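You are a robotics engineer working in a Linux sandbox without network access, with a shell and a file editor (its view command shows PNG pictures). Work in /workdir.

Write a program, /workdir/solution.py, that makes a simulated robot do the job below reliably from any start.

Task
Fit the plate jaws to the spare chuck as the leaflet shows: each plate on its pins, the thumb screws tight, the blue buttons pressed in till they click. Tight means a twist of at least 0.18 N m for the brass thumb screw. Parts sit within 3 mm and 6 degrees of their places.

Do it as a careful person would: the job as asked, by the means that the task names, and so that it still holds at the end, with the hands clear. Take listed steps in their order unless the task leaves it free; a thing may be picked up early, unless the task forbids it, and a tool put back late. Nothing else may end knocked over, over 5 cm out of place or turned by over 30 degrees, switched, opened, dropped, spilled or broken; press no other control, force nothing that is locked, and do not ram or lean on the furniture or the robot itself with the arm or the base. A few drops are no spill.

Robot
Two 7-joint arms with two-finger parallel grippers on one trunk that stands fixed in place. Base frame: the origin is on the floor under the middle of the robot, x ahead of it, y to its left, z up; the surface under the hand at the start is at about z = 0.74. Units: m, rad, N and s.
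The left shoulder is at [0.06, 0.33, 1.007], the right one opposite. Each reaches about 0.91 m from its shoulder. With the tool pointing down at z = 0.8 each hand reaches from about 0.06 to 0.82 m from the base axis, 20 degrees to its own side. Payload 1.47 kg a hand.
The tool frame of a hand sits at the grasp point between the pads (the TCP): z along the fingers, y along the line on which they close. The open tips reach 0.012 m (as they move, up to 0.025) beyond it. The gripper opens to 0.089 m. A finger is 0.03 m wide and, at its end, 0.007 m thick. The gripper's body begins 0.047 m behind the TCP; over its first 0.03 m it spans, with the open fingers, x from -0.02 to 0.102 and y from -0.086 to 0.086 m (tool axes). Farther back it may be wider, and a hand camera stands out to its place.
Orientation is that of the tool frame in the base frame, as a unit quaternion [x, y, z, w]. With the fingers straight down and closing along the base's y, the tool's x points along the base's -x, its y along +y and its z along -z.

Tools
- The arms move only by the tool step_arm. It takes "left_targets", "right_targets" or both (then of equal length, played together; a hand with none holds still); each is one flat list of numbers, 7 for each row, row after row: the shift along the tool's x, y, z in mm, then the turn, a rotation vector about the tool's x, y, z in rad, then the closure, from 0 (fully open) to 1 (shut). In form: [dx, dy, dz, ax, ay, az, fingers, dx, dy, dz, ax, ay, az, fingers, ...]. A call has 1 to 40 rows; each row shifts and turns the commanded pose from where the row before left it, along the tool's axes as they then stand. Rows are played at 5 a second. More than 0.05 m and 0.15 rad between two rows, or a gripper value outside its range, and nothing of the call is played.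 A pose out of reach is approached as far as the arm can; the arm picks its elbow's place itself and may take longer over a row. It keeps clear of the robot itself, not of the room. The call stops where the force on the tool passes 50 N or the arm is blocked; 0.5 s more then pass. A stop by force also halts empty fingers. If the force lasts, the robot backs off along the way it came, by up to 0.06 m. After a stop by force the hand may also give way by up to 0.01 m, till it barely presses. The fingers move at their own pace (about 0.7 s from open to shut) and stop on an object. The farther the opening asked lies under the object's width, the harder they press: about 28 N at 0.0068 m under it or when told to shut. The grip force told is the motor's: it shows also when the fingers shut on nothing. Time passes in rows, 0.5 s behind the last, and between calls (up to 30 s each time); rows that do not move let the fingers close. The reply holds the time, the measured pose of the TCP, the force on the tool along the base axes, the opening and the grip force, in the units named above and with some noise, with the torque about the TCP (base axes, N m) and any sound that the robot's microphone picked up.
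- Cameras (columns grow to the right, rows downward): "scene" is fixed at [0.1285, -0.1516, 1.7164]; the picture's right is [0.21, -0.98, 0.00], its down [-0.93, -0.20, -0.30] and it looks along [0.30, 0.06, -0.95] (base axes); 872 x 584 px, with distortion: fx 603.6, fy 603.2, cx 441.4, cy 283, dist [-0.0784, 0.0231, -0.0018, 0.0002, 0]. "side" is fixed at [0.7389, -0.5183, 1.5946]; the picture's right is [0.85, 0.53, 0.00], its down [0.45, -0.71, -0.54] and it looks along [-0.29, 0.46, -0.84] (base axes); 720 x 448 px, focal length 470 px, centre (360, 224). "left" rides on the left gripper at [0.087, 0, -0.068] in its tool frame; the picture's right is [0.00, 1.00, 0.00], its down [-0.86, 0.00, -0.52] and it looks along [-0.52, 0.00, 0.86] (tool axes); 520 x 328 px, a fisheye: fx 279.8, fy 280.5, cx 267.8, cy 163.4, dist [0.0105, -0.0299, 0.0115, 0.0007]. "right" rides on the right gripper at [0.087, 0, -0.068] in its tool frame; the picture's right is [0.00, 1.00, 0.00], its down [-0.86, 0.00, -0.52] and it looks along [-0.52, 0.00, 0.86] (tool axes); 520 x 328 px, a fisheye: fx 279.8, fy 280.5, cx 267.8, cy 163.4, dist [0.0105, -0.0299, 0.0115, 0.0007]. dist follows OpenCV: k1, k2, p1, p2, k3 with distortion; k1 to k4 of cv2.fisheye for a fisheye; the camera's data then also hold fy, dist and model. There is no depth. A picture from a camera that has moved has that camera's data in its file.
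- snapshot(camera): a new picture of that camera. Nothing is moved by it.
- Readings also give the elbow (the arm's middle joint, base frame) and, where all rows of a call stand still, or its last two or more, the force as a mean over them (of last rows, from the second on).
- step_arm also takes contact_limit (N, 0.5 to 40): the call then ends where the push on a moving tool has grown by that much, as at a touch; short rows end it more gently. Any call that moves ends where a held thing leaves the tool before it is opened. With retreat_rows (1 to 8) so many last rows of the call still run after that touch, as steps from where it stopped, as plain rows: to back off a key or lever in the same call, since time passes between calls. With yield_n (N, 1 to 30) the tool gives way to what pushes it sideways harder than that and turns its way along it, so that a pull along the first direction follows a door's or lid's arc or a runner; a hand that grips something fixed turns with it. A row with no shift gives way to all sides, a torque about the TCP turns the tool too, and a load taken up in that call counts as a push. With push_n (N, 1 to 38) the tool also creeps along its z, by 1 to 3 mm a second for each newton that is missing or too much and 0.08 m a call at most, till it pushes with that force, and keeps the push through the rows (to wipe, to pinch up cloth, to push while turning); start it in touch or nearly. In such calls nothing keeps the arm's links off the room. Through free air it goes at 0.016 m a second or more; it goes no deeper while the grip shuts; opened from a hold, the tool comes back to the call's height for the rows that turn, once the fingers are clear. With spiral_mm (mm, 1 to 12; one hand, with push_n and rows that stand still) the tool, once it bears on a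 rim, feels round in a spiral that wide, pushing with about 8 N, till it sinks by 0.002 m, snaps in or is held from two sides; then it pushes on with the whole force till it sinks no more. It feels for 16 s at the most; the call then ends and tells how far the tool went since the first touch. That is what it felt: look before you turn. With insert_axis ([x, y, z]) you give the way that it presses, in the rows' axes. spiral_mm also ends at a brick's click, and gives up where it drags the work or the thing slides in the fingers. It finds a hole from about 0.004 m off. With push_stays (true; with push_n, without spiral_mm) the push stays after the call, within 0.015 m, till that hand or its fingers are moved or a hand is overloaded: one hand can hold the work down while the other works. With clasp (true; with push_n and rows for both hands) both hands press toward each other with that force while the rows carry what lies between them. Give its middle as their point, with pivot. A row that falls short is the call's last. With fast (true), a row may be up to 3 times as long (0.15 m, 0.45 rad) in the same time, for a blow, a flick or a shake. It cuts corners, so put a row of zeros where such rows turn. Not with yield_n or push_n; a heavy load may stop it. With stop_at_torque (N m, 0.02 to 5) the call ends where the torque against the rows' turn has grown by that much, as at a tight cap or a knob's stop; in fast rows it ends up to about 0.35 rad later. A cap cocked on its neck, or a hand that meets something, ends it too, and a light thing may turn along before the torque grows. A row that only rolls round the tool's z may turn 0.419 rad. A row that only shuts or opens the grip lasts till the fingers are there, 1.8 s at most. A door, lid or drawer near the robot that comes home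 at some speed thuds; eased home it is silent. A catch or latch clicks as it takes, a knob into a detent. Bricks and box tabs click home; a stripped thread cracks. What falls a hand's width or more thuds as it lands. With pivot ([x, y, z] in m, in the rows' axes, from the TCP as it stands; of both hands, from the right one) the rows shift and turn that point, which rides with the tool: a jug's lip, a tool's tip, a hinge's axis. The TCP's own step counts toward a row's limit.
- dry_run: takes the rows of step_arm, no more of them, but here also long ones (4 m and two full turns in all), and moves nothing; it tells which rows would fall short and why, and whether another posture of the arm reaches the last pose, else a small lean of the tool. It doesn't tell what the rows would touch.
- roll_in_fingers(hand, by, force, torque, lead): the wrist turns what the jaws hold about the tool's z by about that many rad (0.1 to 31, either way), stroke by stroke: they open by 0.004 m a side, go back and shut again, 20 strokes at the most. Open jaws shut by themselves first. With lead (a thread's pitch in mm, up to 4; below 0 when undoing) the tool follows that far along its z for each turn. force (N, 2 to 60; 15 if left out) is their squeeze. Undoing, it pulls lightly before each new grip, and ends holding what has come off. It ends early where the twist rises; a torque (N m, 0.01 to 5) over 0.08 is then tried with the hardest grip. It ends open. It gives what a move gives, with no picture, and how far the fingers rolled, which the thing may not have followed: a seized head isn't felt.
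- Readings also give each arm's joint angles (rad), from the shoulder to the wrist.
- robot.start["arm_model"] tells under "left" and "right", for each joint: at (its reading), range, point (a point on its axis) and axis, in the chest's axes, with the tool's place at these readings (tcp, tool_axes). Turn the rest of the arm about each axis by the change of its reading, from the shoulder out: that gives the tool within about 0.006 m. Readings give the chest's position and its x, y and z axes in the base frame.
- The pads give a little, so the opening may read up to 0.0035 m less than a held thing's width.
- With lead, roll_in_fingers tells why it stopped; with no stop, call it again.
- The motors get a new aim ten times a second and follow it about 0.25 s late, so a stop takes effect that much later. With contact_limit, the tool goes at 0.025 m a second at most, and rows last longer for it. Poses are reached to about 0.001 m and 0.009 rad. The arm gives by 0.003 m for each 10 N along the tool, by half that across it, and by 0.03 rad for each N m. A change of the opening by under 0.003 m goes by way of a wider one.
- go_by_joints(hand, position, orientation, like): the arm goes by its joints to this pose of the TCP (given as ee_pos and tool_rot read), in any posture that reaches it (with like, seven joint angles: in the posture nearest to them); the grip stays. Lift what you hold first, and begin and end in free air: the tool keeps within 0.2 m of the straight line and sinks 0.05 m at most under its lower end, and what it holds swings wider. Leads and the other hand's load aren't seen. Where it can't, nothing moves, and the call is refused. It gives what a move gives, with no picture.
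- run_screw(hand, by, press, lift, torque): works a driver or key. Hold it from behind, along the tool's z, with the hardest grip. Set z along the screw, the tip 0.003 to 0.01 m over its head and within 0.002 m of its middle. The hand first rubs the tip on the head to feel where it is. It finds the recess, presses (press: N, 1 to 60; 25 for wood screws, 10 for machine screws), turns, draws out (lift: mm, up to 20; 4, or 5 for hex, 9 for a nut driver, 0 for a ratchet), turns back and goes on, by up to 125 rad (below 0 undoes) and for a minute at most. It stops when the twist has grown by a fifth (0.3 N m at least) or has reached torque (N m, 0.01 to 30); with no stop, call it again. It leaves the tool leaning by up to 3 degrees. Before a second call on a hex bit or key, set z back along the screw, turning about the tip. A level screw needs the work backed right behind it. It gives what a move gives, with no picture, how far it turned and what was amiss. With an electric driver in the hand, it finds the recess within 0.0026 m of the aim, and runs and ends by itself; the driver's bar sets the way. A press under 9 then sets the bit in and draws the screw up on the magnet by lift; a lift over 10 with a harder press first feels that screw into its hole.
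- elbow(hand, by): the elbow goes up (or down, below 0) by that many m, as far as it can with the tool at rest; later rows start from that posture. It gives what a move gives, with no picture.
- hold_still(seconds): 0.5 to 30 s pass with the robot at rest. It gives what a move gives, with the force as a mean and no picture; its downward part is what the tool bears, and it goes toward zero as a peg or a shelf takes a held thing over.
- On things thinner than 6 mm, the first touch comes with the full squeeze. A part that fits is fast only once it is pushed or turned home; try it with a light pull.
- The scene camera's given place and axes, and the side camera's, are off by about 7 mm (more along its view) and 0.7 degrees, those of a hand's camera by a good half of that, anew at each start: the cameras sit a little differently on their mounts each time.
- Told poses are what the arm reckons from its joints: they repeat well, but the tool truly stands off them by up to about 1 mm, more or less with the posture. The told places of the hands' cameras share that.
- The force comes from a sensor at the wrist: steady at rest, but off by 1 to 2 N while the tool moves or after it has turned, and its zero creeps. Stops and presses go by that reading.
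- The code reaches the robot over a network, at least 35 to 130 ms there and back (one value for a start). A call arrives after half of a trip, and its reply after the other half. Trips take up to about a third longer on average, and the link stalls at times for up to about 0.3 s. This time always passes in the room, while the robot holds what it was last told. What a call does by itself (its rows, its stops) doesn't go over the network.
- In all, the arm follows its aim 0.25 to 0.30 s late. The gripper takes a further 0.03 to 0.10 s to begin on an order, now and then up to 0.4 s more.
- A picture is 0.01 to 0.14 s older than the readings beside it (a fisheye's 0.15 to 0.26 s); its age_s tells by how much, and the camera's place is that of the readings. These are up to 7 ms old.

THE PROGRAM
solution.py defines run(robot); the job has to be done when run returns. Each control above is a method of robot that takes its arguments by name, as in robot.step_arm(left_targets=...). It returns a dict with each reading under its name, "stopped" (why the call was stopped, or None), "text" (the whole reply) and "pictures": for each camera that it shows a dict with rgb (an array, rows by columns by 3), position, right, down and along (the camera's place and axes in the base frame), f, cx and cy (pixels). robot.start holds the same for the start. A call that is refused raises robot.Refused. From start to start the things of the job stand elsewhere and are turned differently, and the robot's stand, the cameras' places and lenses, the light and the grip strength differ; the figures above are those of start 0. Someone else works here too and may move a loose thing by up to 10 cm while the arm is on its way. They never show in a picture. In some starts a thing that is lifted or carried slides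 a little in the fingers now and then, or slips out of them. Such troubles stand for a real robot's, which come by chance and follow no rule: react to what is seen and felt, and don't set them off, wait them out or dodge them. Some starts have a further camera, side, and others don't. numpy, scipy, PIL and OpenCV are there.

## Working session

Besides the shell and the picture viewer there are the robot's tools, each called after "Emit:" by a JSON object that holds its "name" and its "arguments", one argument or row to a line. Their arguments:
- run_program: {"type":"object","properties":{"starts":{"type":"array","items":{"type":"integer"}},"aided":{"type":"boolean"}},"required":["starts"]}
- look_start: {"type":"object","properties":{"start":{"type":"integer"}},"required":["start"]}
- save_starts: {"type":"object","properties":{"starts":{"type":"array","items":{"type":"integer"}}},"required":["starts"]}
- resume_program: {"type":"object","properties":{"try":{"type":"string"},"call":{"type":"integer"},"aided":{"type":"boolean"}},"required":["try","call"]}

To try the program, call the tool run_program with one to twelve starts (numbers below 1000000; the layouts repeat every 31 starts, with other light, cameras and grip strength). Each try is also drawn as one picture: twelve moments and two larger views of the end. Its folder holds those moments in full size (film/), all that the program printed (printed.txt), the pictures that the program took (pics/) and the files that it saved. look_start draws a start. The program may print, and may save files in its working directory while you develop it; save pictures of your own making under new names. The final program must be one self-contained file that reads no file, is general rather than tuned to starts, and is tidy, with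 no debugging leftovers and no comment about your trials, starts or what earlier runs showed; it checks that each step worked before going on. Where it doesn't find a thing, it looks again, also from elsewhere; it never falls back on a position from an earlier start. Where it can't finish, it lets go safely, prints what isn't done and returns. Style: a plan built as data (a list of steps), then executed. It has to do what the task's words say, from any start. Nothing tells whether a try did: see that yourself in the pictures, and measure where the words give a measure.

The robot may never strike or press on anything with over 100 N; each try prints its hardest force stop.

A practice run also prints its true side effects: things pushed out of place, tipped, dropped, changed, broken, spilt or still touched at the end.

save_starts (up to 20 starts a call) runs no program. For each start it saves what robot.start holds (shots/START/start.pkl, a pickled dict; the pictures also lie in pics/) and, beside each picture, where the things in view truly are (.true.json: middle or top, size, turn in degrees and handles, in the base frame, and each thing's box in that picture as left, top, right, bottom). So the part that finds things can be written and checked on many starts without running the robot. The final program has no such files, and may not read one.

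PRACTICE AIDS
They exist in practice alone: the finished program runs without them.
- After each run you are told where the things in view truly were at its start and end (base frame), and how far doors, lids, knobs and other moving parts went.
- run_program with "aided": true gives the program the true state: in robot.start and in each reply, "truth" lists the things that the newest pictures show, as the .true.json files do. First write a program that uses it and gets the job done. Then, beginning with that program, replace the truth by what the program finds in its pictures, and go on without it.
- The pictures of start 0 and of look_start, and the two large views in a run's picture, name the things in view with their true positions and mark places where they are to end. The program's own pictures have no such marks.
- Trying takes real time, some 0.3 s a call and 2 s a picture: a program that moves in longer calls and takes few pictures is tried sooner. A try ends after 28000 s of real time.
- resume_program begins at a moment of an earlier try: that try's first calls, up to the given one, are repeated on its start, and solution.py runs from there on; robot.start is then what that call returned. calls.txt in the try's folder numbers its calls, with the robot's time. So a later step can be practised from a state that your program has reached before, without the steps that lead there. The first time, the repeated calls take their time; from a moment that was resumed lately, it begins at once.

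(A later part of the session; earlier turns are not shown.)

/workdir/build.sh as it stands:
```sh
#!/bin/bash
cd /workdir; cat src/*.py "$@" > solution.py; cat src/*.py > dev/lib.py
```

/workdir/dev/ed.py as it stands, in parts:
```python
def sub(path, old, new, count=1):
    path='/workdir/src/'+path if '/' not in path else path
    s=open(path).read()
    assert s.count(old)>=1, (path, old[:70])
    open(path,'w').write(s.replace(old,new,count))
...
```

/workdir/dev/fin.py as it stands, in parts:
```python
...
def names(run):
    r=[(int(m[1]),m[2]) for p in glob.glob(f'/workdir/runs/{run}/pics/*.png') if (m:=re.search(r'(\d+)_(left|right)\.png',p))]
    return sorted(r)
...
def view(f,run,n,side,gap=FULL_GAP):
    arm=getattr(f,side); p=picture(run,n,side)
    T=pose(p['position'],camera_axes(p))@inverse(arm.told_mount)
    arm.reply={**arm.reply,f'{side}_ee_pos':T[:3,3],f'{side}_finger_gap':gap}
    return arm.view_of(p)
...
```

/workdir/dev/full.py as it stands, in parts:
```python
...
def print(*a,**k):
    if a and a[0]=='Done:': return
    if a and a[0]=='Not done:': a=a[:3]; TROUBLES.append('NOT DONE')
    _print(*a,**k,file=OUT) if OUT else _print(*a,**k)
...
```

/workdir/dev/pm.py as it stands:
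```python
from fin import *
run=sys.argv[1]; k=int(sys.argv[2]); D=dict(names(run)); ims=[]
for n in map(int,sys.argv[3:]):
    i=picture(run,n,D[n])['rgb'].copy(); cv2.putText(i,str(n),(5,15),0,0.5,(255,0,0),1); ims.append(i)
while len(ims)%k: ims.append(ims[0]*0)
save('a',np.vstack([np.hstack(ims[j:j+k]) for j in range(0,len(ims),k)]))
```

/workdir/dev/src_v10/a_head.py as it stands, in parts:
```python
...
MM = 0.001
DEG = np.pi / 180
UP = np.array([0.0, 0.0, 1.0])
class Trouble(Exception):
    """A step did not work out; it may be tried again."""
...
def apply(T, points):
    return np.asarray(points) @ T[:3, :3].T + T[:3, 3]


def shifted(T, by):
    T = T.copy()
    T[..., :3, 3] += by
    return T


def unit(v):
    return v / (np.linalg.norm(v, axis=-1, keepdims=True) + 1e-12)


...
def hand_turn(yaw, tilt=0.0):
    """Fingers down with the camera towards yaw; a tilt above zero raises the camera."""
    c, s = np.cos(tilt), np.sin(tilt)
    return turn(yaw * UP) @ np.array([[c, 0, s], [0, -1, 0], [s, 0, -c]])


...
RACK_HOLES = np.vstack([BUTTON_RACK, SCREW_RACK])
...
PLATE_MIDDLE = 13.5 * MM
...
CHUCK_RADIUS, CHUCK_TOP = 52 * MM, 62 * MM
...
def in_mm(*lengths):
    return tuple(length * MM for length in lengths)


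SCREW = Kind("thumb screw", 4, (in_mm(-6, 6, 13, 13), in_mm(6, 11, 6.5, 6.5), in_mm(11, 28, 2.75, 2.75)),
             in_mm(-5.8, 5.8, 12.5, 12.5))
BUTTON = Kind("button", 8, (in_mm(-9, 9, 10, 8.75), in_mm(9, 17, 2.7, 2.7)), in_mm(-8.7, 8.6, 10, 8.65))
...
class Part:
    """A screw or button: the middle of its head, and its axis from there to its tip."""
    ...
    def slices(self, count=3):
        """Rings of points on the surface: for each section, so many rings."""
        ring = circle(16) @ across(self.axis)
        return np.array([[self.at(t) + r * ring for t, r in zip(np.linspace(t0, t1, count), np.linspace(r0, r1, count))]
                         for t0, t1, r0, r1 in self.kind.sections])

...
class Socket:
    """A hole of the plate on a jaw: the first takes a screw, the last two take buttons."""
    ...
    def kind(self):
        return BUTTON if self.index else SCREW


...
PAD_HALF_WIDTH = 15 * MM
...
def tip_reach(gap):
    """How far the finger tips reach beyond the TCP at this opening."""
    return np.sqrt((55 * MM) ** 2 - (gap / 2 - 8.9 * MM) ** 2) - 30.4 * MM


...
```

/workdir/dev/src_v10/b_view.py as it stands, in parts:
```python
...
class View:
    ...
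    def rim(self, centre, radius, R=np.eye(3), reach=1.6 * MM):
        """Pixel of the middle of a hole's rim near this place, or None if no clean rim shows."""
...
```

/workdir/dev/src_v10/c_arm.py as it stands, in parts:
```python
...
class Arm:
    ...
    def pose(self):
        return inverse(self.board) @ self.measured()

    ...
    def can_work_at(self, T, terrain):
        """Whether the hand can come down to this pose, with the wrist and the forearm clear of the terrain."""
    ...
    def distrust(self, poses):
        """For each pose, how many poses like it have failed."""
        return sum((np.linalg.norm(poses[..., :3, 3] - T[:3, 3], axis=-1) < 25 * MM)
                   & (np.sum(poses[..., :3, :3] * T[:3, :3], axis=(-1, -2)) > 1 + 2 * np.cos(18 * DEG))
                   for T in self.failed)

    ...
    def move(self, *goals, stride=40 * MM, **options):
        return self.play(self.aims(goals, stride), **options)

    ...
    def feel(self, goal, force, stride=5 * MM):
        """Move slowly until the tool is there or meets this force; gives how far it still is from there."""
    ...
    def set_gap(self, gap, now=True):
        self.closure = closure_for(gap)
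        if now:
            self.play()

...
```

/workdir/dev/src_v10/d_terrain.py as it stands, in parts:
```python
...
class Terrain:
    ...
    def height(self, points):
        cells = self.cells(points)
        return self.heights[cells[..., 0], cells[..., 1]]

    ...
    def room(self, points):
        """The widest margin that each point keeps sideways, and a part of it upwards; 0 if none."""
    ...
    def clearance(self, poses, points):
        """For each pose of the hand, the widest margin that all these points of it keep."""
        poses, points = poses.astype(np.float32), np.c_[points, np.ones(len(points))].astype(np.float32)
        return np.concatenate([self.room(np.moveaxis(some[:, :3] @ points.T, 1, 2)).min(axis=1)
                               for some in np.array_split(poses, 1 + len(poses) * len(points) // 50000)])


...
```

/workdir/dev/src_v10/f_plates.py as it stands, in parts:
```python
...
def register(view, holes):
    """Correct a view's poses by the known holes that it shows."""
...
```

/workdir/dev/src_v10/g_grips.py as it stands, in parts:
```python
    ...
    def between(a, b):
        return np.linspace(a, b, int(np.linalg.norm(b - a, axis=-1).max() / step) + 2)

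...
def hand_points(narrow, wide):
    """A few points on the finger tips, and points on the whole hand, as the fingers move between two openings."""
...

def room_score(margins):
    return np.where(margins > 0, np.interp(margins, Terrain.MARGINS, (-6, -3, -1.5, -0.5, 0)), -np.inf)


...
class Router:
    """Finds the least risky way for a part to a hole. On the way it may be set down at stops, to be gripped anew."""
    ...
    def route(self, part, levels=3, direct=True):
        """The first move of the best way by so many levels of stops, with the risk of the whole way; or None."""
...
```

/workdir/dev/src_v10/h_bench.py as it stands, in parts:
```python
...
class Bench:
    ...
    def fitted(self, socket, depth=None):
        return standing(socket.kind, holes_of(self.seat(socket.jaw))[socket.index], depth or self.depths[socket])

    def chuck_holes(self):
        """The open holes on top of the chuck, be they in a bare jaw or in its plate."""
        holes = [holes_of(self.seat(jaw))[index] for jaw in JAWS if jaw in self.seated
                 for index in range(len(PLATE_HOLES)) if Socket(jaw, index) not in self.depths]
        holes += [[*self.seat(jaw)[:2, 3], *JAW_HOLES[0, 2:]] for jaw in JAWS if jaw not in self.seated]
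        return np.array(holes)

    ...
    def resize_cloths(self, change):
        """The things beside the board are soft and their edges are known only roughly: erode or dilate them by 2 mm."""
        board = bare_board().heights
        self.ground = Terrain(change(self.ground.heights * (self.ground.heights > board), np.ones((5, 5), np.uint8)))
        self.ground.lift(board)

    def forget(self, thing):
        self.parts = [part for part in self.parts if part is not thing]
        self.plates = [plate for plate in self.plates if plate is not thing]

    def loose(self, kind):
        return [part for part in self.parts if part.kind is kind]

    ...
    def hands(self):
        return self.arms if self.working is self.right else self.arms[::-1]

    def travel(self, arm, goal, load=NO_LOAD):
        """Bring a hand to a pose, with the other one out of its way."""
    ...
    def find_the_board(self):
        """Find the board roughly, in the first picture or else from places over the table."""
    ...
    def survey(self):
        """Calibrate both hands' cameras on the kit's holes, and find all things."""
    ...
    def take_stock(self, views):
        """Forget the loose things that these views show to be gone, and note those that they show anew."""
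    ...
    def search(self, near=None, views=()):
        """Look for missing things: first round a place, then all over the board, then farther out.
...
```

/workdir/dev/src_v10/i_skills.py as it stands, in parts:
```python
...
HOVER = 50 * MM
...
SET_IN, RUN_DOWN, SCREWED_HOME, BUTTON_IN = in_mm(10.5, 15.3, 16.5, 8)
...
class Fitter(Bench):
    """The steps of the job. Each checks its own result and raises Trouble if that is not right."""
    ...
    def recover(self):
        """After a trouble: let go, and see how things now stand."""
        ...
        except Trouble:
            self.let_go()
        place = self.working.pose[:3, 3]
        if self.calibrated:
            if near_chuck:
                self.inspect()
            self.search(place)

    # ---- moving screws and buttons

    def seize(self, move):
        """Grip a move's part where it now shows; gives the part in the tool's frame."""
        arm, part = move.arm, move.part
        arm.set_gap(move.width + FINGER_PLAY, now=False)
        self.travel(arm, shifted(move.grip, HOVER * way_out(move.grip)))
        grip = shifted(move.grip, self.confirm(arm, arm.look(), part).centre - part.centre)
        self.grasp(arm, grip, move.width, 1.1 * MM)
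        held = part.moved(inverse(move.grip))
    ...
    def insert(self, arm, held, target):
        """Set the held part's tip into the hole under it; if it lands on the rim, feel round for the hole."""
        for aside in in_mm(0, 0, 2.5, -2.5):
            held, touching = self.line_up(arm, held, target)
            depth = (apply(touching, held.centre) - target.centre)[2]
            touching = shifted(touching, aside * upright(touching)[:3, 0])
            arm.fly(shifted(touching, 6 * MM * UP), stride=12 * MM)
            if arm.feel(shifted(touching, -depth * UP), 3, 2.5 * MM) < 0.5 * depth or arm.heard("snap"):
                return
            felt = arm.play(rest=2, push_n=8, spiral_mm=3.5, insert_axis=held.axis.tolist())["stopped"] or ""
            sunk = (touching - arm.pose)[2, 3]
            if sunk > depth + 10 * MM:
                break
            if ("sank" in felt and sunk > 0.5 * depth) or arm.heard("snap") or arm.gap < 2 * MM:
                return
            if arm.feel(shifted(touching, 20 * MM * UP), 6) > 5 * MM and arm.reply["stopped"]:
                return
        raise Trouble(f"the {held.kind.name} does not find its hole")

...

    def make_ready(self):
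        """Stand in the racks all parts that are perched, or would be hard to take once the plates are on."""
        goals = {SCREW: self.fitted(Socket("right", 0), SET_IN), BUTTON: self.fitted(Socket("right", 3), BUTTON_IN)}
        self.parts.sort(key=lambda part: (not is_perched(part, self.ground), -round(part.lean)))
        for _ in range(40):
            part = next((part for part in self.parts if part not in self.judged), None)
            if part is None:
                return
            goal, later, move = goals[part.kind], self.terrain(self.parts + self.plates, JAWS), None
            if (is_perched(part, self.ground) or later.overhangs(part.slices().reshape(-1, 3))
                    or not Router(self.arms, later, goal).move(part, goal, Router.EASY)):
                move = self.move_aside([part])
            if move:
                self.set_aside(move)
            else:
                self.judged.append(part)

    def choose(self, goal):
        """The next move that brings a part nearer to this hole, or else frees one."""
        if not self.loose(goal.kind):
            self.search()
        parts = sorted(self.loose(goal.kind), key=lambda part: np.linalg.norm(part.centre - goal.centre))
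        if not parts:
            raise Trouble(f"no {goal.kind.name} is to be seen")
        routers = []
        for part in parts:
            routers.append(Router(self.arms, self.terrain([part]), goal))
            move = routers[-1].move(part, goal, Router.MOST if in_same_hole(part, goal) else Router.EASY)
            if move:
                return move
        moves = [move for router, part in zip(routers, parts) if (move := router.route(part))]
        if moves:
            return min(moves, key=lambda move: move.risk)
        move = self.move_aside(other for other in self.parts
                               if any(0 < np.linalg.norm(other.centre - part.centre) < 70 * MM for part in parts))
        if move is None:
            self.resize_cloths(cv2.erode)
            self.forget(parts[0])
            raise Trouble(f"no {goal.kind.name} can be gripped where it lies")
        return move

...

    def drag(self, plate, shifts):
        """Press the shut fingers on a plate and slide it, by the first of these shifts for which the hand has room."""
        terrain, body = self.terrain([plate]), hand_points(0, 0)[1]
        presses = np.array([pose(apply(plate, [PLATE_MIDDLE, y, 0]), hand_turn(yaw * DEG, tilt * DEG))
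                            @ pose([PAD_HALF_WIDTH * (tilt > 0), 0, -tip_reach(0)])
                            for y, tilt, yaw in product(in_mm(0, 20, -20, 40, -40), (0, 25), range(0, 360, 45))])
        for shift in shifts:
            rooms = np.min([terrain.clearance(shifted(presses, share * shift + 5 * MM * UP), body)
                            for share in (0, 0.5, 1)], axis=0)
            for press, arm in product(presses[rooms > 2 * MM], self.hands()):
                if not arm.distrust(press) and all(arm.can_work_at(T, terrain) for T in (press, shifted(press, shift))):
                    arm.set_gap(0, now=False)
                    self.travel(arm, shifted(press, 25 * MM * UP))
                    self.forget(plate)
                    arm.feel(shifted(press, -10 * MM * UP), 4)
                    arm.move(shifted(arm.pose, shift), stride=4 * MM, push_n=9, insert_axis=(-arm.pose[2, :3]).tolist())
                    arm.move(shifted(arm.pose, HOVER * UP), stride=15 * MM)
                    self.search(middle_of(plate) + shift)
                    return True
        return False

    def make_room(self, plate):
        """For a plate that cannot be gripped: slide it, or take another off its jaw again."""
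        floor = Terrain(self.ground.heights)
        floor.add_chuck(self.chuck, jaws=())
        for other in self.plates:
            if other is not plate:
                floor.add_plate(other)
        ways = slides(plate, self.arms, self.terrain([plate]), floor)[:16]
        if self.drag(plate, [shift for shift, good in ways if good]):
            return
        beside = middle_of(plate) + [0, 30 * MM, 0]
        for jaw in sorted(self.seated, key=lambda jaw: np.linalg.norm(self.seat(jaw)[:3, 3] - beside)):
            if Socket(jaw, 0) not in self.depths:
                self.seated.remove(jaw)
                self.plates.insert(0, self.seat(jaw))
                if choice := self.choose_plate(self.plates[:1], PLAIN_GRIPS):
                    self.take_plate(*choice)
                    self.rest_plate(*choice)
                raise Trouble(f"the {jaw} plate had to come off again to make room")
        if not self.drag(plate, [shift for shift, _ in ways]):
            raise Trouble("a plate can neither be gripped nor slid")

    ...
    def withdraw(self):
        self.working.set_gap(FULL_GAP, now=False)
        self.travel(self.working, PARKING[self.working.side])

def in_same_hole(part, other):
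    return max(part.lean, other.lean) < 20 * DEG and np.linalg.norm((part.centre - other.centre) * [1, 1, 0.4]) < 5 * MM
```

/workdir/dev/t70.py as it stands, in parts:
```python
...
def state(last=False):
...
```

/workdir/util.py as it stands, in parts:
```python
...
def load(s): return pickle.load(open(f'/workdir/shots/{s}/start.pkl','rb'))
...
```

View /workdir/runs/047_start1012/film.png

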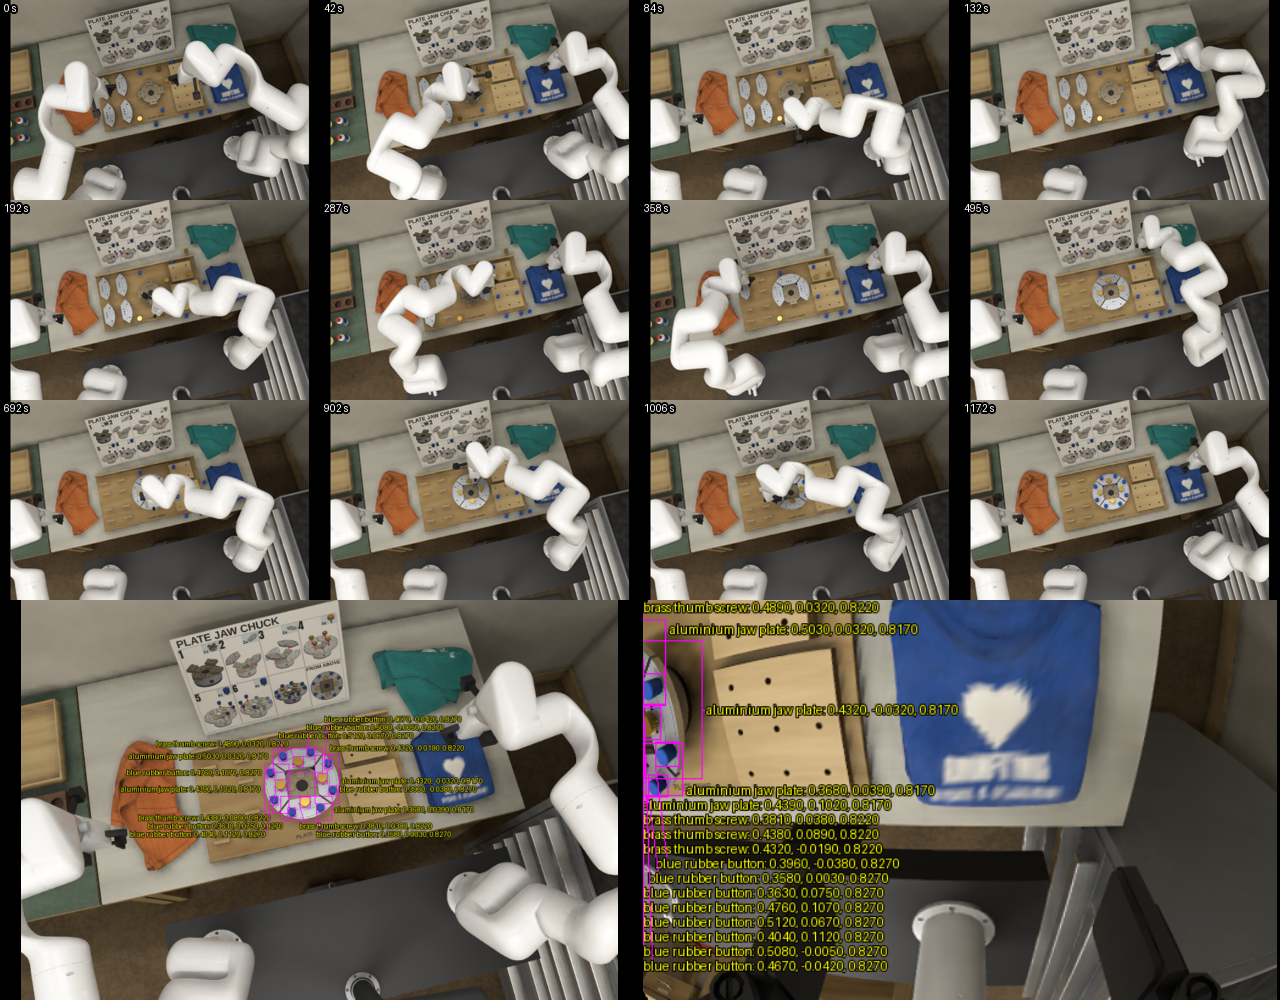

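```bash
cd /workdir; tail -30 runs/047_start1018/printed.txt; grep -n "spiral" runs/047_start10*/calls.txt | cut -c1-260 | head -60
```

```text
Done: run down the thumb screw of the left plate
Done: run down the thumb screw of the far plate
Done: run down the thumb screw of the near plate
Done: tighten the thumb screw of the right plate
Done: tighten the thumb screw of the left plate
Done: tighten the thumb screw of the far plate
Done: tighten the thumb screw of the near plate
Done: set button 1 into the far plate
Done: set button 2 into the far plate
Done: set button 1 into the right plate
Done: press button 1 of the right plate till it clicks
Done: set button 2 into the right plate
Done: set button 1 into the left plate
Done: set button 2 into the left plate
set button 1 into the near plate: the button does not show where it should be
set button 1 into the near plate: the button does not show where it should be
Done: set button 1 into the near plate
set button 2 into the near plate: no button can be gripped where it lies
set button 2 into the near plate: no button can be gripped where it lies
set button 2 into the near plate: no button can be gripped where it lies
set button 2 into the near plate: no button can be gripped where it lies
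set button 2 into the near plate: no button can be gripped where it lies
set button 2 into the near plate: no button can be gripped where it lies
set button 2 into the near plate: no button can be gripped where it lies
set button 2 into the near plate: no button can be gripped where it lies
Not done:
  set button 2 into the near plate
  press button 2 of the near plate till it clicks
  look the work over
  take the hands clear
```

```bash
cd /workdir; head -5 runs/047_start1018/calls.txt | cut -c1-300; grep -c "" runs/047_start1018/calls.txt; grep -l "spiral" runs/04*/calls.txt | head; grep -n -i "spiral\|felt\|sank" runs/047_start1018/calls.txt | cut -c1-300 | head; cat dev/tl.py
```

```text
1 3.5 s go_by_joints
2 6.6 s go_by_joints
3 10.3 s step_arm
4 10.4 s snapshot
5 11.8 s step_arm
610
from fin import *
run,a,b=sys.argv[1],int(sys.argv[2]),int(sys.argv[3])
N=[x for x in names(run) if x[0]>0]
C=[l.split() for l in open(f'/workdir/runs/{run}/calls.txt')]; S=[c for c in C if c[3]=='snapshot']
for x,c in zip(N,S):
    if a<=int(c[0])<=b:
        p=json.load(open(f'/workdir/runs/{run}/pics/{x[0]:03d}_{x[1]}.json'))
        e=np.array(p['position']); print('%d%s c%s (%d,%d,%d)'%(x[0],x[1][0],c[0],*(e*1e3)),end=' | ')
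```

```bash
cd /workdir; grep -v "^Done" runs/043_start1000/printed.txt | head -20; cat dev/t62.py; cat src/d_terrain.py | sed -n 1,110p; cat dev/fin.py; cat dev/ed.py
```

```text
set a thumb screw into the far plate: the thumb screw does not show where it should be
set a thumb screw into the near plate: the thumb screw does not show where it should be
set a thumb screw into the near plate: the thumb screw does not show where it should be
set a thumb screw into the near plate: no thumb screw can be gripped where it lies
set a plate on the pins of the near jaw: no plate is to be seen
set a plate on the pins of the near jaw: no plate is to be seen
set a plate on the pins of the near jaw: no plate is to be seen
set a plate on the pins of the near jaw: no plate is to be seen
set a plate on the pins of the near jaw: no plate is to be seen
set a plate on the pins of the near jaw: no plate is to be seen
set a plate on the pins of the near jaw: no plate is to be seen
Not done:
  set a plate on the pins of the near jaw
  set a thumb screw into the near plate
  run down the thumb screw of the right plate
  run down the thumb screw of the left plate
  run down the thumb screw of the far plate
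  run down the thumb screw of the near plate
  tighten the thumb screw of the right plate
  tighten the thumb screw of the left plate
from fin import *
import time
run='043_start1000'
def state():
    f=Fitter(Fake(pickle.load(open('/workdir/shots/1000/start.pkl','rb'))))
    f.right.board,f.right.mount,f.right.wood,f.left.board,f.left.mount,f.left.wood,h,parts=pickle.load(open('/workdir/dev/s1000.pkl','rb'))
    f.ground=Terrain(h); f.calibrated=True
    f.seated=set(JAWS); f.depths={Socket(j,0):SET_IN for j in ('right','left','far')}
    return f
if __name__=='__main__':
    f=state(); N=names(run)
    vs=[view(f,run,*x) for x in N if 384<=x[0]<=388]
    for w in vs: register(w,np.vstack([RACK_HOLES,f.chuck_holes()]))
    f.take_stock(vs); [print(pd(p)) for p in f.parts]
    goal=f.fitted(Socket('near',0),SET_IN)
    part=f.loose(SCREW)[0]
    for dz in (0,-2,-4):
      for dl in (0,10):
        p=Part(SCREW,part.centre+dz*MM*UP,turn(dl*DEG*unit(np.cross(-UP,part.axis)))@part.axis)
        f.parts=[p]+f.loose(BUTTON); t=time.time()
        try:
            m=f.choose(goal); print(pd(p),'->',round(m.risk,1),pd(m.target),m.arm.side,m.width)
        except Trouble as e: print(pd(p),e)
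    f=state()
    for x in N:
        if 391<=x[0]<=427:
            w=view(f,run,*x); f.locate_chuck(w,True)
            print(x,f.chuck[:2,3]*1e3,f.sits_well(w,'near'),[bool(borne_out(w,f.fitted(s))) for s in f.depths])
# ---------------------------------------------------------------- what stands on the table

class Terrain:
    """The height of whatever stands on the table, on a grid of 1 mm; all counts as solid down to the table."""
    CORNER, SHAPE = (-0.36, -0.62), (900, 1240)
    MARGINS = in_mm(1, 2, 3, 5, 8)

    def __init__(self, heights=None):
        self.heights = np.zeros(self.SHAPE, np.float32) if heights is None else heights.copy()
        self.holes = RACK_HOLES
        self.grown = None

    @classmethod
    def cells(cls, points):
        return np.stack([np.clip((points[..., k] - cls.CORNER[k]) / MM + 0.5, 0, cls.SHAPE[k] - 1).astype(np.int32)
                         for k in (0, 1)], axis=-1)

    def height(self, points):
        cells = self.cells(points)
        return self.heights[cells[..., 0], cells[..., 1]]

    def add(self, points, top=None):
        """Stand a solid on the table: the hull of these points, as high as the highest."""
        cells = self.cells(points)
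        (x0, y0), (x1, y1) = cells.min(axis=0), cells.max(axis=0) + 1
        mask = np.zeros((x1 - x0, y1 - y0), np.uint8)
        cv2.fillConvexPoly(mask, cv2.convexHull((cells - [x0, y0])[:, ::-1].astype(np.int32)), 1)
        area = self.heights[x0:x1, y0:y1]
        np.maximum(area, mask * (points[:, 2].max() if top is None else top), out=area)
        self.grown = None

    def lift(self, heights):
        np.maximum(self.heights, heights, out=self.heights, casting="unsafe")
        self.grown = None

    def add_part(self, part):
        for rings in part.slices():
            for pair in zip(rings, rings[1:]):
                self.add(np.vstack(pair))

    def add_plate(self, plate, berth=0.0):
        outline = apply(plate, PLATE_OUTLINE)
        for strip in np.array_split(outline[np.argsort(outline[:, 2])], 1 + int(np.ptp(outline[:, 2]) / (4 * MM))):
            higher = outline[outline[:, 2] >= strip[0, 2]]
            self.add((higher[:, None, :2] + circle(8) * berth).reshape(-1, 2), strip[-1, 2])

    def add_chuck(self, chuck, jaws=JAWS):
        self.add(chuck[:2, 3] + circle(32) * CHUCK_RADIUS, CHUCK_TOP)
        for seat in (seat_of(chuck, jaw) for jaw in jaws):
            self.add(apply(seat, JAW_OUTLINE), JAW_TOP)
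            for pin in holes_of(seat)[1:3]:
                self.add(pin[:2] + circle(8) * pin[3], JAW_TOP + PIN_HEIGHT)

    def overhangs(self, points):
        """Whether a jaw or a plate on it would stop these low points on their way straight up."""
        around = points[:, None, :2] + circle(8) * 3 * MM
        return points[:, 2].min() < CHUCK_TOP - 10 * MM and self.height(around).max() > 70 * MM

    def room(self, points):
        """The widest margin that each point keeps sideways, and a part of it upwards; 0 if none."""
        if self.grown is None:
            discs = [cv2.getStructuringElement(cv2.MORPH_ELLIPSE, (2 * round(margin / MM) + 1,) * 2)
                     for margin in self.MARGINS]
            self.grown = [cv2.dilate(self.heights, disc).ravel() + np.float32(0.4 * (margin + MM))
                          for disc, margin in zip(discs, self.MARGINS)]
        cells = self.cells(points)
        cells, z = cells[..., 0] * self.SHAPE[1] + cells[..., 1], points[..., 2]
        room = np.full(z.shape, self.MARGINS[-1])
        near = z <= self.grown[-1][cells]
        cells, z = cells[near], z[near]
        room[near] = np.r_[0, self.MARGINS][sum(z > grown[cells] for grown in self.grown)]
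        return room

    def clearance(self, poses, points):
        """For each pose of the hand, the widest margin that all these points of it keep."""
        poses, points = poses.astype(np.float32), np.c_[points, np.ones(len(points))].astype(np.float32)
        return np.concatenate([self.room(np.moveaxis(some[:, :3] @ points.T, 1, 2)).min(axis=1)
                               for some in np.array_split(poses, 1 + len(poses) * len(points) // 50000)])


def bare_board():
    """The board with its racks; beyond the table's near edge a slope keeps the hands off the robot's stand."""
    terrain = Terrain()
    terrain.lift(0.8 * (TABLE_EDGE - 20 * MM - Terrain.CORNER[0] - np.arange(Terrain.SHAPE[0]) * MM)[:, None])
    for x0, x1, y0, y1, top in BLOCKS:
        terrain.add(np.array([[x, y, top] for x, y in product((x0, x1), (y0, y1))]))
    return terrain


def add_cloths(terrain, views):
    """Add the cores of large coloured things round the board, as far up as all views agree on them."""
    step, masks = 3, []
    xs, ys = (corner + np.arange(0, size, step) * MM for corner, size in zip(Terrain.CORNER, Terrain.SHAPE))
    grid = np.stack(np.meshgrid(xs, ys, indexing="ij"), axis=-1)
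    beside = (terrain.height(grid) == 0) & (grid[..., 0] > TABLE_EDGE) & (np.abs(grid[..., 1]) > 0.27)
    for view in views:
        yellow, red = view.hues()
        masks.append(((np.abs(red + 0.12) > 0.3) | (yellow < -0.6)).astype(np.float32))
    for z in np.arange(4, 41, 6) * MM:
        points, seen, plain = np.c_[grid[beside], np.full(beside.sum(), z)], 0, 0
        for view, mask in zip(views, masks):
            pixels = view.project(points)
            shown = view.inside(pixels) & (sample(view.fingers(), pixels) == 0)
            shown &= np.linalg.norm(points[:, :2] - view.eye[:2], axis=1) < view.eye[2]
            seen, plain = seen + shown, plain + shown * (1 - sample(mask, pixels))
        solid = np.zeros(beside.shape, np.uint8)
        solid[beside] = (seen > 0) & (plain < 0.5 + 0.1 * seen)
        solid = cv2.erode(solid, cv2.getStructuringElement(cv2.MORPH_ELLIPSE, (9, 9)))
        for outline in cv2.findContours(solid, cv2.RETR_EXTERNAL, cv2.CHAIN_APPROX_SIMPLE)[0]:
            corners = grid[outline[:, 0, 1], outline[:, 0, 0]]
# offline replay of pictures of a final-build run
import sys,json,glob,pickle,os,re
sys.path.insert(0,'/workdir'); sys.path.insert(0,'/workdir/dev')
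import lib; from lib import *
from util import save,up
np.set_printoptions(precision=2,suppress=True,linewidth=200)
class Fake:
    class Refused(Exception): pass
    def __init__(s,start): s.start=start
def names(run):
    r=[(int(m[1]),m[2]) for p in glob.glob(f'/workdir/runs/{run}/pics/*.png') if (m:=re.search(r'(\d+)_(left|right)\.png',p))]
    return sorted(r)
def picture(run,n,side):
    p=json.load(open(f'/workdir/runs/{run}/pics/{n:03d}_{side}.json'))
    p['rgb']=cv2.cvtColor(cv2.imread(f'/workdir/runs/{run}/pics/{n:03d}_{side}.png'),cv2.COLOR_BGR2RGB); return p
def view(f,run,n,side,gap=FULL_GAP):
    arm=getattr(f,side); p=picture(run,n,side)
    T=pose(p['position'],camera_axes(p))@inverse(arm.told_mount)
    arm.reply={**arm.reply,f'{side}_ee_pos':T[:3,3],f'{side}_finger_gap':gap}
    return arm.view_of(p)
def bench(run,stock=False):
    s=int(run.split('start')[1]); start=pickle.load(open(f'/workdir/shots/{s if os.path.exists(f"/workdir/shots/{s}") else s%31}/start.pkl','rb'))
    f=Fitter(Fake(start)); N=names(run)[2:]
    v=view(f,run,0,'right'); score,found=find_pattern(v,KIT_HOLES,turned=40,moved=0.5)
    assert score>=7
    f.left.board=f.right.board=f.right.board@found
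    k=next(i for i,(n,s) in enumerate(N) if s=='left'); m=next(i for i,(n,s) in enumerate(N) if i>k and (s=='right' or i>=k+6))
    views=[]
    for arm,own in ((f.right,N[:k]),(f.left,N[k:m])):
        arm.board=f.right.board
        own=[view(f,run,*x) for x in own]; arm.calibrate(own); views+=own
    f.calibrated=True
    if stock:
        add_cloths(f.ground,views); add_leaflet(f.ground,views); f.take_stock(views)
    return f,views
def pd(p): return '%s%s lean %d h %d'%(p.kind.name[:2],(p.centre*1e3).round(1),p.lean/DEG,np.arctan2(p.axis[1],p.axis[0])/DEG)
def sub(path, old, new, count=1):
    path='/workdir/src/'+path if '/' not in path else path
    s=open(path).read()
    assert s.count(old)>=1, (path, old[:70])
    open(path,'w').write(s.replace(old,new,count))
def between(path, a, b, new):
    """replace from the line that starts with a up to (not including) b"""
    path='/workdir/src/'+path if '/' not in path else path
    s=open(path).read(); i=s.index(a); j=s.index(b,i+1) if b else len(s)
    open(path,'w').write(s[:i]+new+s[j:])
```

```bash
cd /workdir/dev; python - <<'E'
from ed import *
sub('i_skills.py','''            if arm.feel(shifted(touching, 20 * MM * UP), 6) > 5 * MM and arm.reply["stopped"]:
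''','''            # Once the push is taken off, only a part that sticks in its hole holds the hand back.
            arm.move(shifted(arm.pose, 4 * MM * UP))
            if arm.feel(shifted(touching, 20 * MM * UP), 6) > 5 * MM and arm.reply["stopped"]:
''')
sub('i_skills.py','''    return max(part.lean, other.lean) < 20 * DEG and np.linalg.norm((part.centre - other.centre) * [1, 1, 0.4]) < 5 * MM
''','''    """Whether a part is in the other's hole; if it stands much higher, it is only on the rim."""
    off = part.centre - other.centre
    return max(part.lean, other.lean) < 20 * DEG and np.linalg.norm(off * [1, 1, 0.4]) < 5 * MM and off[2] < 4 * MM
''')
sub('i_skills.py','''        """The next move that brings a part nearer to this hole, or else frees one."""
        if not self.loose(goal.kind):
            self.search()
        parts = sorted(self.loose(goal.kind), key=lambda part: np.linalg.norm(part.centre - goal.centre))
''','''        """The next move that brings a part nearer to this hole, or else frees one.

        Parts that fell onto the chuck come first, as there is ever less room there.
        """
        if not self.loose(goal.kind):
            self.search()
        parts = sorted(self.loose(goal.kind),
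                       key=lambda part: (part.centre[2] < CHUCK_TOP, np.linalg.norm(part.centre - goal.centre)))
''')
sub('i_skills.py','''Router.MOST if in_same_hole(part, goal) else Router.EASY)
            if move:
''','''Router.MOST if in_same_hole(part, goal) else Router.EASY)
            if move or (part.centre[2] > CHUCK_TOP and (move := routers[-1].route(part))):
''')
E
cd ..; ./build.sh; cd dev; python pm.py 047_start1018 2 569 595 >/dev/null; ./lim.sh 200 python t70.py
```

```text
['bu[-57.6  30.6  92.3] lean 83 h 150']
23.1 bu[  89.  -232.    44.9] lean 90 h 90 right 0.02
['bu[-43.7  29.9  91.8] lean 83 h 159']
no button can be gripped where it lies
```

View /workdir/dev/v/a.png

```text
The path /workdir/dev/v/a.png does not exist. Please provide a valid path.
```

```bash
cd /workdir/dev; cat pm.py; ls /workdir/v | head -3
```

```text
from fin import *
run=sys.argv[1]; k=int(sys.argv[2]); D=dict(names(run)); ims=[]
for n in map(int,sys.argv[3:]):
    i=picture(run,n,D[n])['rgb'].copy(); cv2.putText(i,str(n),(5,15),0,0.5,(255,0,0),1); ims.append(i)
while len(ims)%k: ims.append(ims[0]*0)
save('a',np.vstack([np.hstack(ims[j:j+k]) for j in range(0,len(ims),k)]))
a.png
b.png
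c.png
```

View /workdir/v/a.png

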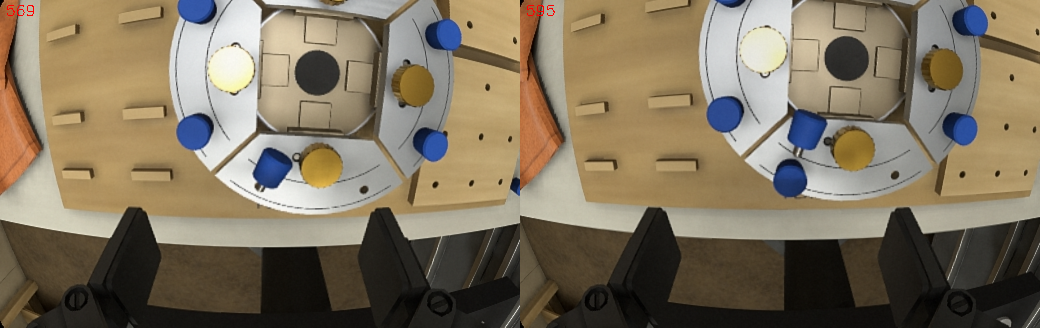

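```bash
cd /workdir/dev; python - <<'E'
from ed import *
between('i_skills.py','''    def drag(self, plate, shifts):''','''    def make_room(self, plate):''','')
sub('i_skills.py','''    # ---- moving screws and buttons
''','''    def drag(self, thing, presses, shifts, force):
        """Press the shut fingers on a thing and slide them, by the first of these shifts for which they have room."""
        terrain, body = self.terrain([thing]), hand_points(0, 0)[1]
        for shift in shifts:
            rooms = np.min([terrain.clearance(shifted(presses, share * shift + 5 * MM * UP), body)
                            for share in (0, 0.5, 1)], axis=0)
            for press, arm in product(presses[rooms > 2 * MM], self.hands()):
                if not arm.distrust(press) and all(arm.can_work_at(T, terrain) for T in (press, shifted(press, shift))):
                    arm.set_gap(0, now=False)
                    self.travel(arm, shifted(press, 25 * MM * UP))
                    self.forget(thing)
                    arm.feel(shifted(press, -10 * MM * UP), 4)
                    down = (-arm.pose[2, :3]).tolist()
                    arm.move(shifted(arm.pose, shift), stride=4 * MM, push_n=force, insert_axis=down)
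                    arm.move(shifted(arm.pose, HOVER * UP), stride=15 * MM)
                    self.search(presses[0, :3, 3] + shift)
                    return True
        return False

    # ---- moving screws and buttons
''')
sub('i_skills.py','''        if self.drag(plate, [shift for shift, good in ways if good]):
''','''        spots = apply(plate, [[PLATE_MIDDLE, y, 0] for y in in_mm(0, 20, -20, 40, -40)])
        drag = partial(self.drag, plate, presses_on(spots, np.arange(0, 360, 45) * DEG), force=9)
        if drag([shift for shift, good in ways if good]):
''')
sub('i_skills.py','''        if not self.drag(plate, [shift for shift, _ in ways]):
''','''        if not drag([shift for shift, _ in ways]):
''')
sub('i_skills.py','''    def make_ready(self):
''','''    def roll_aside(self, part):
        """Roll a lying part to the side on which it has more room and does not fall; it goes half as far as the hand."""
        terrain, surface = self.terrain([part]), part.slices().reshape(-1, 3)
        shift = 20 * MM * unit(np.cross(UP, part.axis))

        def hindrance(shift):
            falls = terrain.height(part.centre + 0.6 * shift) < part.centre[2] - 40 * MM
            return np.mean(terrain.height(surface + 0.6 * shift) > part.centre[2]) + 0.2 * falls

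        yaws = np.arctan2(shift[1], shift[0]) + np.array([0, np.pi])
        presses = presses_on([surface[:, 2].max() * UP + part.centre * [1, 1, 0]], yaws)
        return self.drag(part, presses, [min(shift, -shift, key=hindrance)], 4)

    def make_ready(self):
''')
sub('i_skills.py','''        if move is None:
            self.resize_cloths(cv2.erode)
''','''        if move is None:
            if parts[0].centre[2] > CHUCK_TOP and abs(parts[0].axis[2]) < 0.7 and self.roll_aside(parts[0]):
                raise Trouble(f"a {goal.kind.name} had to be rolled out of a tight place")
            self.resize_cloths(cv2.erode)
''')
sub('g_grips.py','''def room_score(margins):
''','''def presses_on(spots, yaws):
    """The poses in which the tips of the shut fingers rest on these spots: upright, or leaning on their edge."""
    return np.array([pose(spot, hand_turn(yaw, tilt * DEG)) @ pose([PAD_HALF_WIDTH * (tilt > 0), 0, -tip_reach(0)])
                     for spot, tilt, yaw in product(spots, (0, 25), yaws)])


def room_score(margins):
''')
E
cat > roll.py <<'E'


def run(robot):
    f = Fitter(robot)
    f.find_the_board(); f.survey()
    def pd(p): return '%s%s lean %d h %d'%(p.kind.name[:2],(p.centre*1e3).round(1),p.lean/DEG,np.arctan2(p.axis[1],p.axis[0])/DEG)
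    lying = [p for p in f.parts if abs(p.axis[2]) < 0.7 and 0.005 < f.ground.height(p.centre) < 0.014 and abs(p.centre[1])<0.27]
    todo = [p for p in lying if p.kind is BUTTON][:2] + [p for p in lying if p.kind is SCREW][:1]
    for p in todo:
        print('before', pd(p))
        try:
            print('rolled', f.roll_aside(p))
        except Trouble as e:
            print(e); f.recover()
        q = min(f.loose(p.kind), key=lambda o: np.linalg.norm(o.centre - p.centre))
        print('after ', pd(q))
    f.withdraw()
E
cd ..; ./build.sh; python dev/lint.py; cd dev; cat > t71.py <<'E'
from t70 import *
import t62
def show(f):
    def drag(thing,presses,shifts,force):
        terrain, body = f.terrain([thing]), hand_points(0, 0)[1]
        for shift in shifts:
            rooms = np.min([terrain.clearance(shifted(presses, share * shift + 5 * MM * UP), body) for share in (0, 0.5, 1)], axis=0)
            print('shift',shift*1e3,'rooms',rooms*1e3,[[a.can_work_at(T,terrain) for a in f.arms] for T in presses])
            for k in (0.4,0.5,0.7):
                p=Part(thing.kind,thing.centre+k*shift,thing.axis)
                f.parts=[p]; m=Router(f.arms,f.terrain([p]),f.goal).route(p); print(k,pd(p),m and round(m.risk,1))
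        return True
    f.drag=drag
f=state(True); show(f); f.goal=f.fitted(Socket('near',4),BUTTON_IN)
try: f.choose(f.goal)
except Trouble as e: print(e)
f=t62.state(); vs=[view(f,t62.run,*x) for x in names(t62.run) if 384<=x[0]<=388]
for w in vs: register(w,np.vstack([RACK_HOLES,f.chuck_holes()]))
f.take_stock(vs); print([pd(p) for p in f.loose(SCREW)]); show(f); f.goal=f.fitted(Socket('near',0),SET_IN)
try: print(f.choose(f.goal).risk)
except Trouble as e: print(e)
E
./lim.sh 300 python t71.py
```

```text
unused def run
2388 lines; Counter({120: 1})
[]
shift [ -6.99 -18.74   0.  ] rooms [8. 8. 8. 8.] [[np.True_, np.True_], [np.True_, np.True_], [False, np.True_], [np.True_, np.True_]]
0.4 bu[-46.5  22.4  91.8] lean 83 h 159 None
0.5 bu[-47.2  20.5  91.8] lean 83 h 159 None
0.7 bu[-48.6  16.8  91.8] lean 83 h 159 None
a button had to be rolled out of a tight place
['th[-54.    0.7  95.5] lean 64 h -94']
4.758136669511899
```

```bash
cd /workdir/dev; python - <<'E'
from ed import *
sub('i_skills.py','''            falls = terrain.height(part.centre + 0.6 * shift) < part.centre[2] - 40 * MM
            return np.mean(terrain.height(surface + 0.6 * shift) > part.centre[2]) + 0.2 * falls
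''','''            heights = terrain.height(surface + 0.6 * shift) - part.centre[2]
            return 4 * np.mean(heights > 0) + np.mean(heights < -40 * MM)
''')
E
cd ..; ./build.sh; python dev/lint.py; cd dev; ./lim.sh 300 python t71.py; cd ..; ./build.sh dev/roll.py; python - <<'E'
import json,glob
for s in range(31):
    try: T=json.load(open(glob.glob(f'/workdir/shots/{s}/pics/*scene*.true.json')[0]))
    except Exception as e: continue
    T=T if isinstance(T,list) else T.get('things',T)
    if s==0: print(str(T)[:600])
E
```

```text
unused def run
2388 lines; Counter({120: 1})
[]
shift [ 6.99 18.74 -0.  ] rooms [8. 8. 8. 8.] [[np.True_, np.True_], [np.True_, np.True_], [False, np.True_], [np.True_, np.True_]]
0.4 bu[-40.9  37.4  91.8] lean 83 h 159 25.0
0.5 bu[-40.2  39.2  91.8] lean 83 h 159 22.0
0.7 bu[-38.8  43.   91.8] lean 83 h 159 19.0
a button had to be rolled out of a tight place
['th[-54.    0.7  95.5] lean 64 h -94']
4.758136669511899
[{'name': 'aluminium jaw plate', 'centre': [0.423, 0.123, 0.765], 'size': [0.055, 0.131, 0.01], 'yaw': -90.0, 'tilt': 0, 'foot_top_z': [0.76, 0.77], 'box': [289, 232, 330, 306]}, {'name': 'aluminium jaw plate', 'centre': [0.571, 0.123, 0.765], 'size': [0.055, 0.131, 0.01], 'yaw': -90.0, 'tilt': 0, 'foot_top_z': [0.76, 0.77], 'box': [312, 188, 350, 225]}, {'name': 'aluminium jaw plate', 'centre': [0.423, 0.03, 0.765], 'size': [0.055, 0.131, 0.01], 'yaw': -90.0, 'tilt': 0, 'foot_top_z': [0.76, 0.77], 'box': [344, 242, 384, 318]}, {'name': 'aluminium jaw plate', 'centre': [0.571, 0.03, 0.765], 's
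```

Emit:
{"name": "run_program", "arguments": {
  "starts": [1012,1018]
}}

```text
start 1012: the program ran to its end; ended at 93 s after 46 calls; force stops 0; side effects: none; picture: runs/048_start1012/film.png
truly, at the start (base frame, m): aluminium jaw plate middle [0.373, 0.273, 0.765], turned -90.0 degrees; aluminium jaw plate middle [0.521, 0.273, 0.765], turned -90.0 degrees; aluminium jaw plate middle [0.373, 0.18, 0.765], turned -90.0 degrees; aluminium jaw plate middle [0.521, 0.18, 0.765], turned -90.0 degrees; brass thumb screw middle [0.572, -0.035, 0.761], turned 140.0 degrees; brass thumb screw middle [0.638, -0.209, 0.757], turned 25.0 degrees; brass thumb screw middle [0.317, 0.121, 0.769], turned -124.0 degrees; brass thumb screw middle [0.489, -0.061, 0.769], turned -115.0 degrees; blue rubber button middle [0.335, -0.003, 0.765], turned -76.0 degrees; blue rubber button middle [0.44, -0.259, 0.749], turned -22.0 degrees; blue rubber button middle [0.276, -0.247, 0.753], turned 59.0 degrees; blue rubber button middle [0.278, -0.12, 0.753], turned 79.0 degrees; blue rubber button middle [0.587, -0.112, 0.765], turned 79.0 degrees; blue rubber button middle [0.275, -0.2, 0.753], turned -130.0 degrees; blue rubber button middle [0.566, 0.069, 0.765], turned 68.0 degrees; blue rubber button middle [0.276, 0.045, 0.749], turned -91.0 degrees
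truly, at the end (base frame, m): aluminium jaw plate middle [0.373, 0.273, 0.765], turned -90.0 degrees; aluminium jaw plate middle [0.521, 0.273, 0.765], turned -90.0 degrees; aluminium jaw plate middle [0.373, 0.18, 0.765], turned -90.0 degrees; aluminium jaw plate middle [0.521, 0.18, 0.765], turned -90.0 degrees; brass thumb screw middle [0.575, -0.028, 0.761], turned -150.0 degrees; brass thumb screw middle [0.638, -0.209, 0.757], turned 25.0 degrees; brass thumb screw middle [0.317, 0.121, 0.769], turned -124.0 degrees; brass thumb screw middle [0.489, -0.061, 0.769], turned -115.0 degrees; blue rubber button middle [0.335, -0.003, 0.765], turned -76.0 degrees; blue rubber button middle [0.44, -0.259, 0.749], turned -22.0 degrees; blue rubber button middle [0.276, -0.247, 0.753], turned 59.0 degrees; blue rubber button middle [0.278, -0.12, 0.753], turned 79.0 degrees; blue rubber button middle [0.587, -0.112, 0.765], turned 79.0 degrees; blue rubber button middle [0.275, -0.2, 0.753], turned -130.0 degrees; blue rubber button middle [0.566, 0.069, 0.765], turned 68.0 degrees; blue rubber button middle [0.276, 0.045, 0.749], turned -91.0 degrees
before th[127.8 -69.2  26.5] lean 67 h -5
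rolled True
after  th[131.9 -59.1  26. ] lean 62 h -27

start 1018: the program ran to its end; ended at 71 s after 34 calls; force stops 0; side effects: none; picture: runs/048_start1018/film.png
truly, at the start (base frame, m): aluminium jaw plate middle [0.473, 0.273, 0.765], turned -90.0 degrees; aluminium jaw plate middle [0.621, 0.273, 0.765], turned -90.0 degrees; aluminium jaw plate middle [0.473, 0.18, 0.765], turned -90.0 degrees; aluminium jaw plate middle [0.621, 0.18, 0.765], turned -90.0 degrees; brass thumb screw middle [0.405, -0.063, 0.769], turned 77.0 degrees; brass thumb screw middle [0.631, -0.03, 0.769], turned 7.0 degrees; brass thumb screw middle [0.417, 0.07, 0.769], turned 116.0 degrees; brass thumb screw middle [0.653, -0.185, 0.774], turned -90.0 degrees; blue rubber button middle [0.672, 0.119, 0.765], turned -81.0 degrees; blue rubber button middle [0.424, -0.256, 0.753], turned -56.0 degrees; blue rubber button middle [0.67, -0.041, 0.765], turned -172.0 degrees; blue rubber button middle [0.656, 0.027, 0.765], turned -134.0 degrees; blue rubber button middle [0.382, -0.152, 0.75], turned 87.0 degrees; blue rubber button middle [0.509, -0.061, 0.765], turned -2.0 degrees; blue rubber button middle [0.554, -0.267, 0.753], turned 172.0 degrees; blue rubber button middle [0.38, -0.001, 0.753], turned -114.0 degrees
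truly, at the end (base frame, m): aluminium jaw plate middle [0.473, 0.273, 0.765], turned -90.0 degrees; aluminium jaw plate middle [0.621, 0.273, 0.765], turned -90.0 degrees; aluminium jaw plate middle [0.473, 0.18, 0.765], turned -90.0 degrees; aluminium jaw plate middle [0.621, 0.18, 0.765], turned -90.0 degrees; brass thumb screw middle [0.405, -0.063, 0.769], turned 77.0 degrees; brass thumb screw middle [0.631, -0.03, 0.769], turned 7.0 degrees; brass thumb screw middle [0.417, 0.07, 0.769], turned 116.0 degrees; brass thumb screw middle [0.653, -0.185, 0.774], turned -90.0 degrees; blue rubber button middle [0.672, 0.119, 0.765], turned -81.0 degrees; blue rubber button middle [0.424, -0.256, 0.753], turned -56.0 degrees; blue rubber button middle [0.67, -0.041, 0.765], turned -172.0 degrees; blue rubber button middle [0.656, 0.027, 0.765], turned -134.0 degrees; blue rubber button middle [0.382, -0.152, 0.75], turned 87.0 degrees; blue rubber button middle [0.509, -0.061, 0.765], turned -2.0 degrees; blue rubber button middle [0.554, -0.267, 0.753], turned 172.0 degrees; blue rubber button middle [0.38, -0.001, 0.753], turned -114.0 degrees
```

```bash
cd /workdir; sed -i 's/and 0.005 < f.ground.height(p.centre) < 0.014 and abs(p.centre\[1\])<0.27\]/and p.centre[0] > -0.14]/' dev/roll.py; sed -i 's/    todo = .*/    print([pd(p) for p in f.parts]); todo = [p for p in lying if p.kind is BUTTON][:3]/' dev/roll.py; ./build.sh dev/roll.py; tail -16 solution.py | head -5
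```

```text
def run(robot):
    f = Fitter(robot)
    f.find_the_board(); f.survey()
    def pd(p): return '%s%s lean %d h %d'%(p.kind.name[:2],(p.centre*1e3).round(1),p.lean/DEG,np.arctan2(p.axis[1],p.axis[0])/DEG)
```

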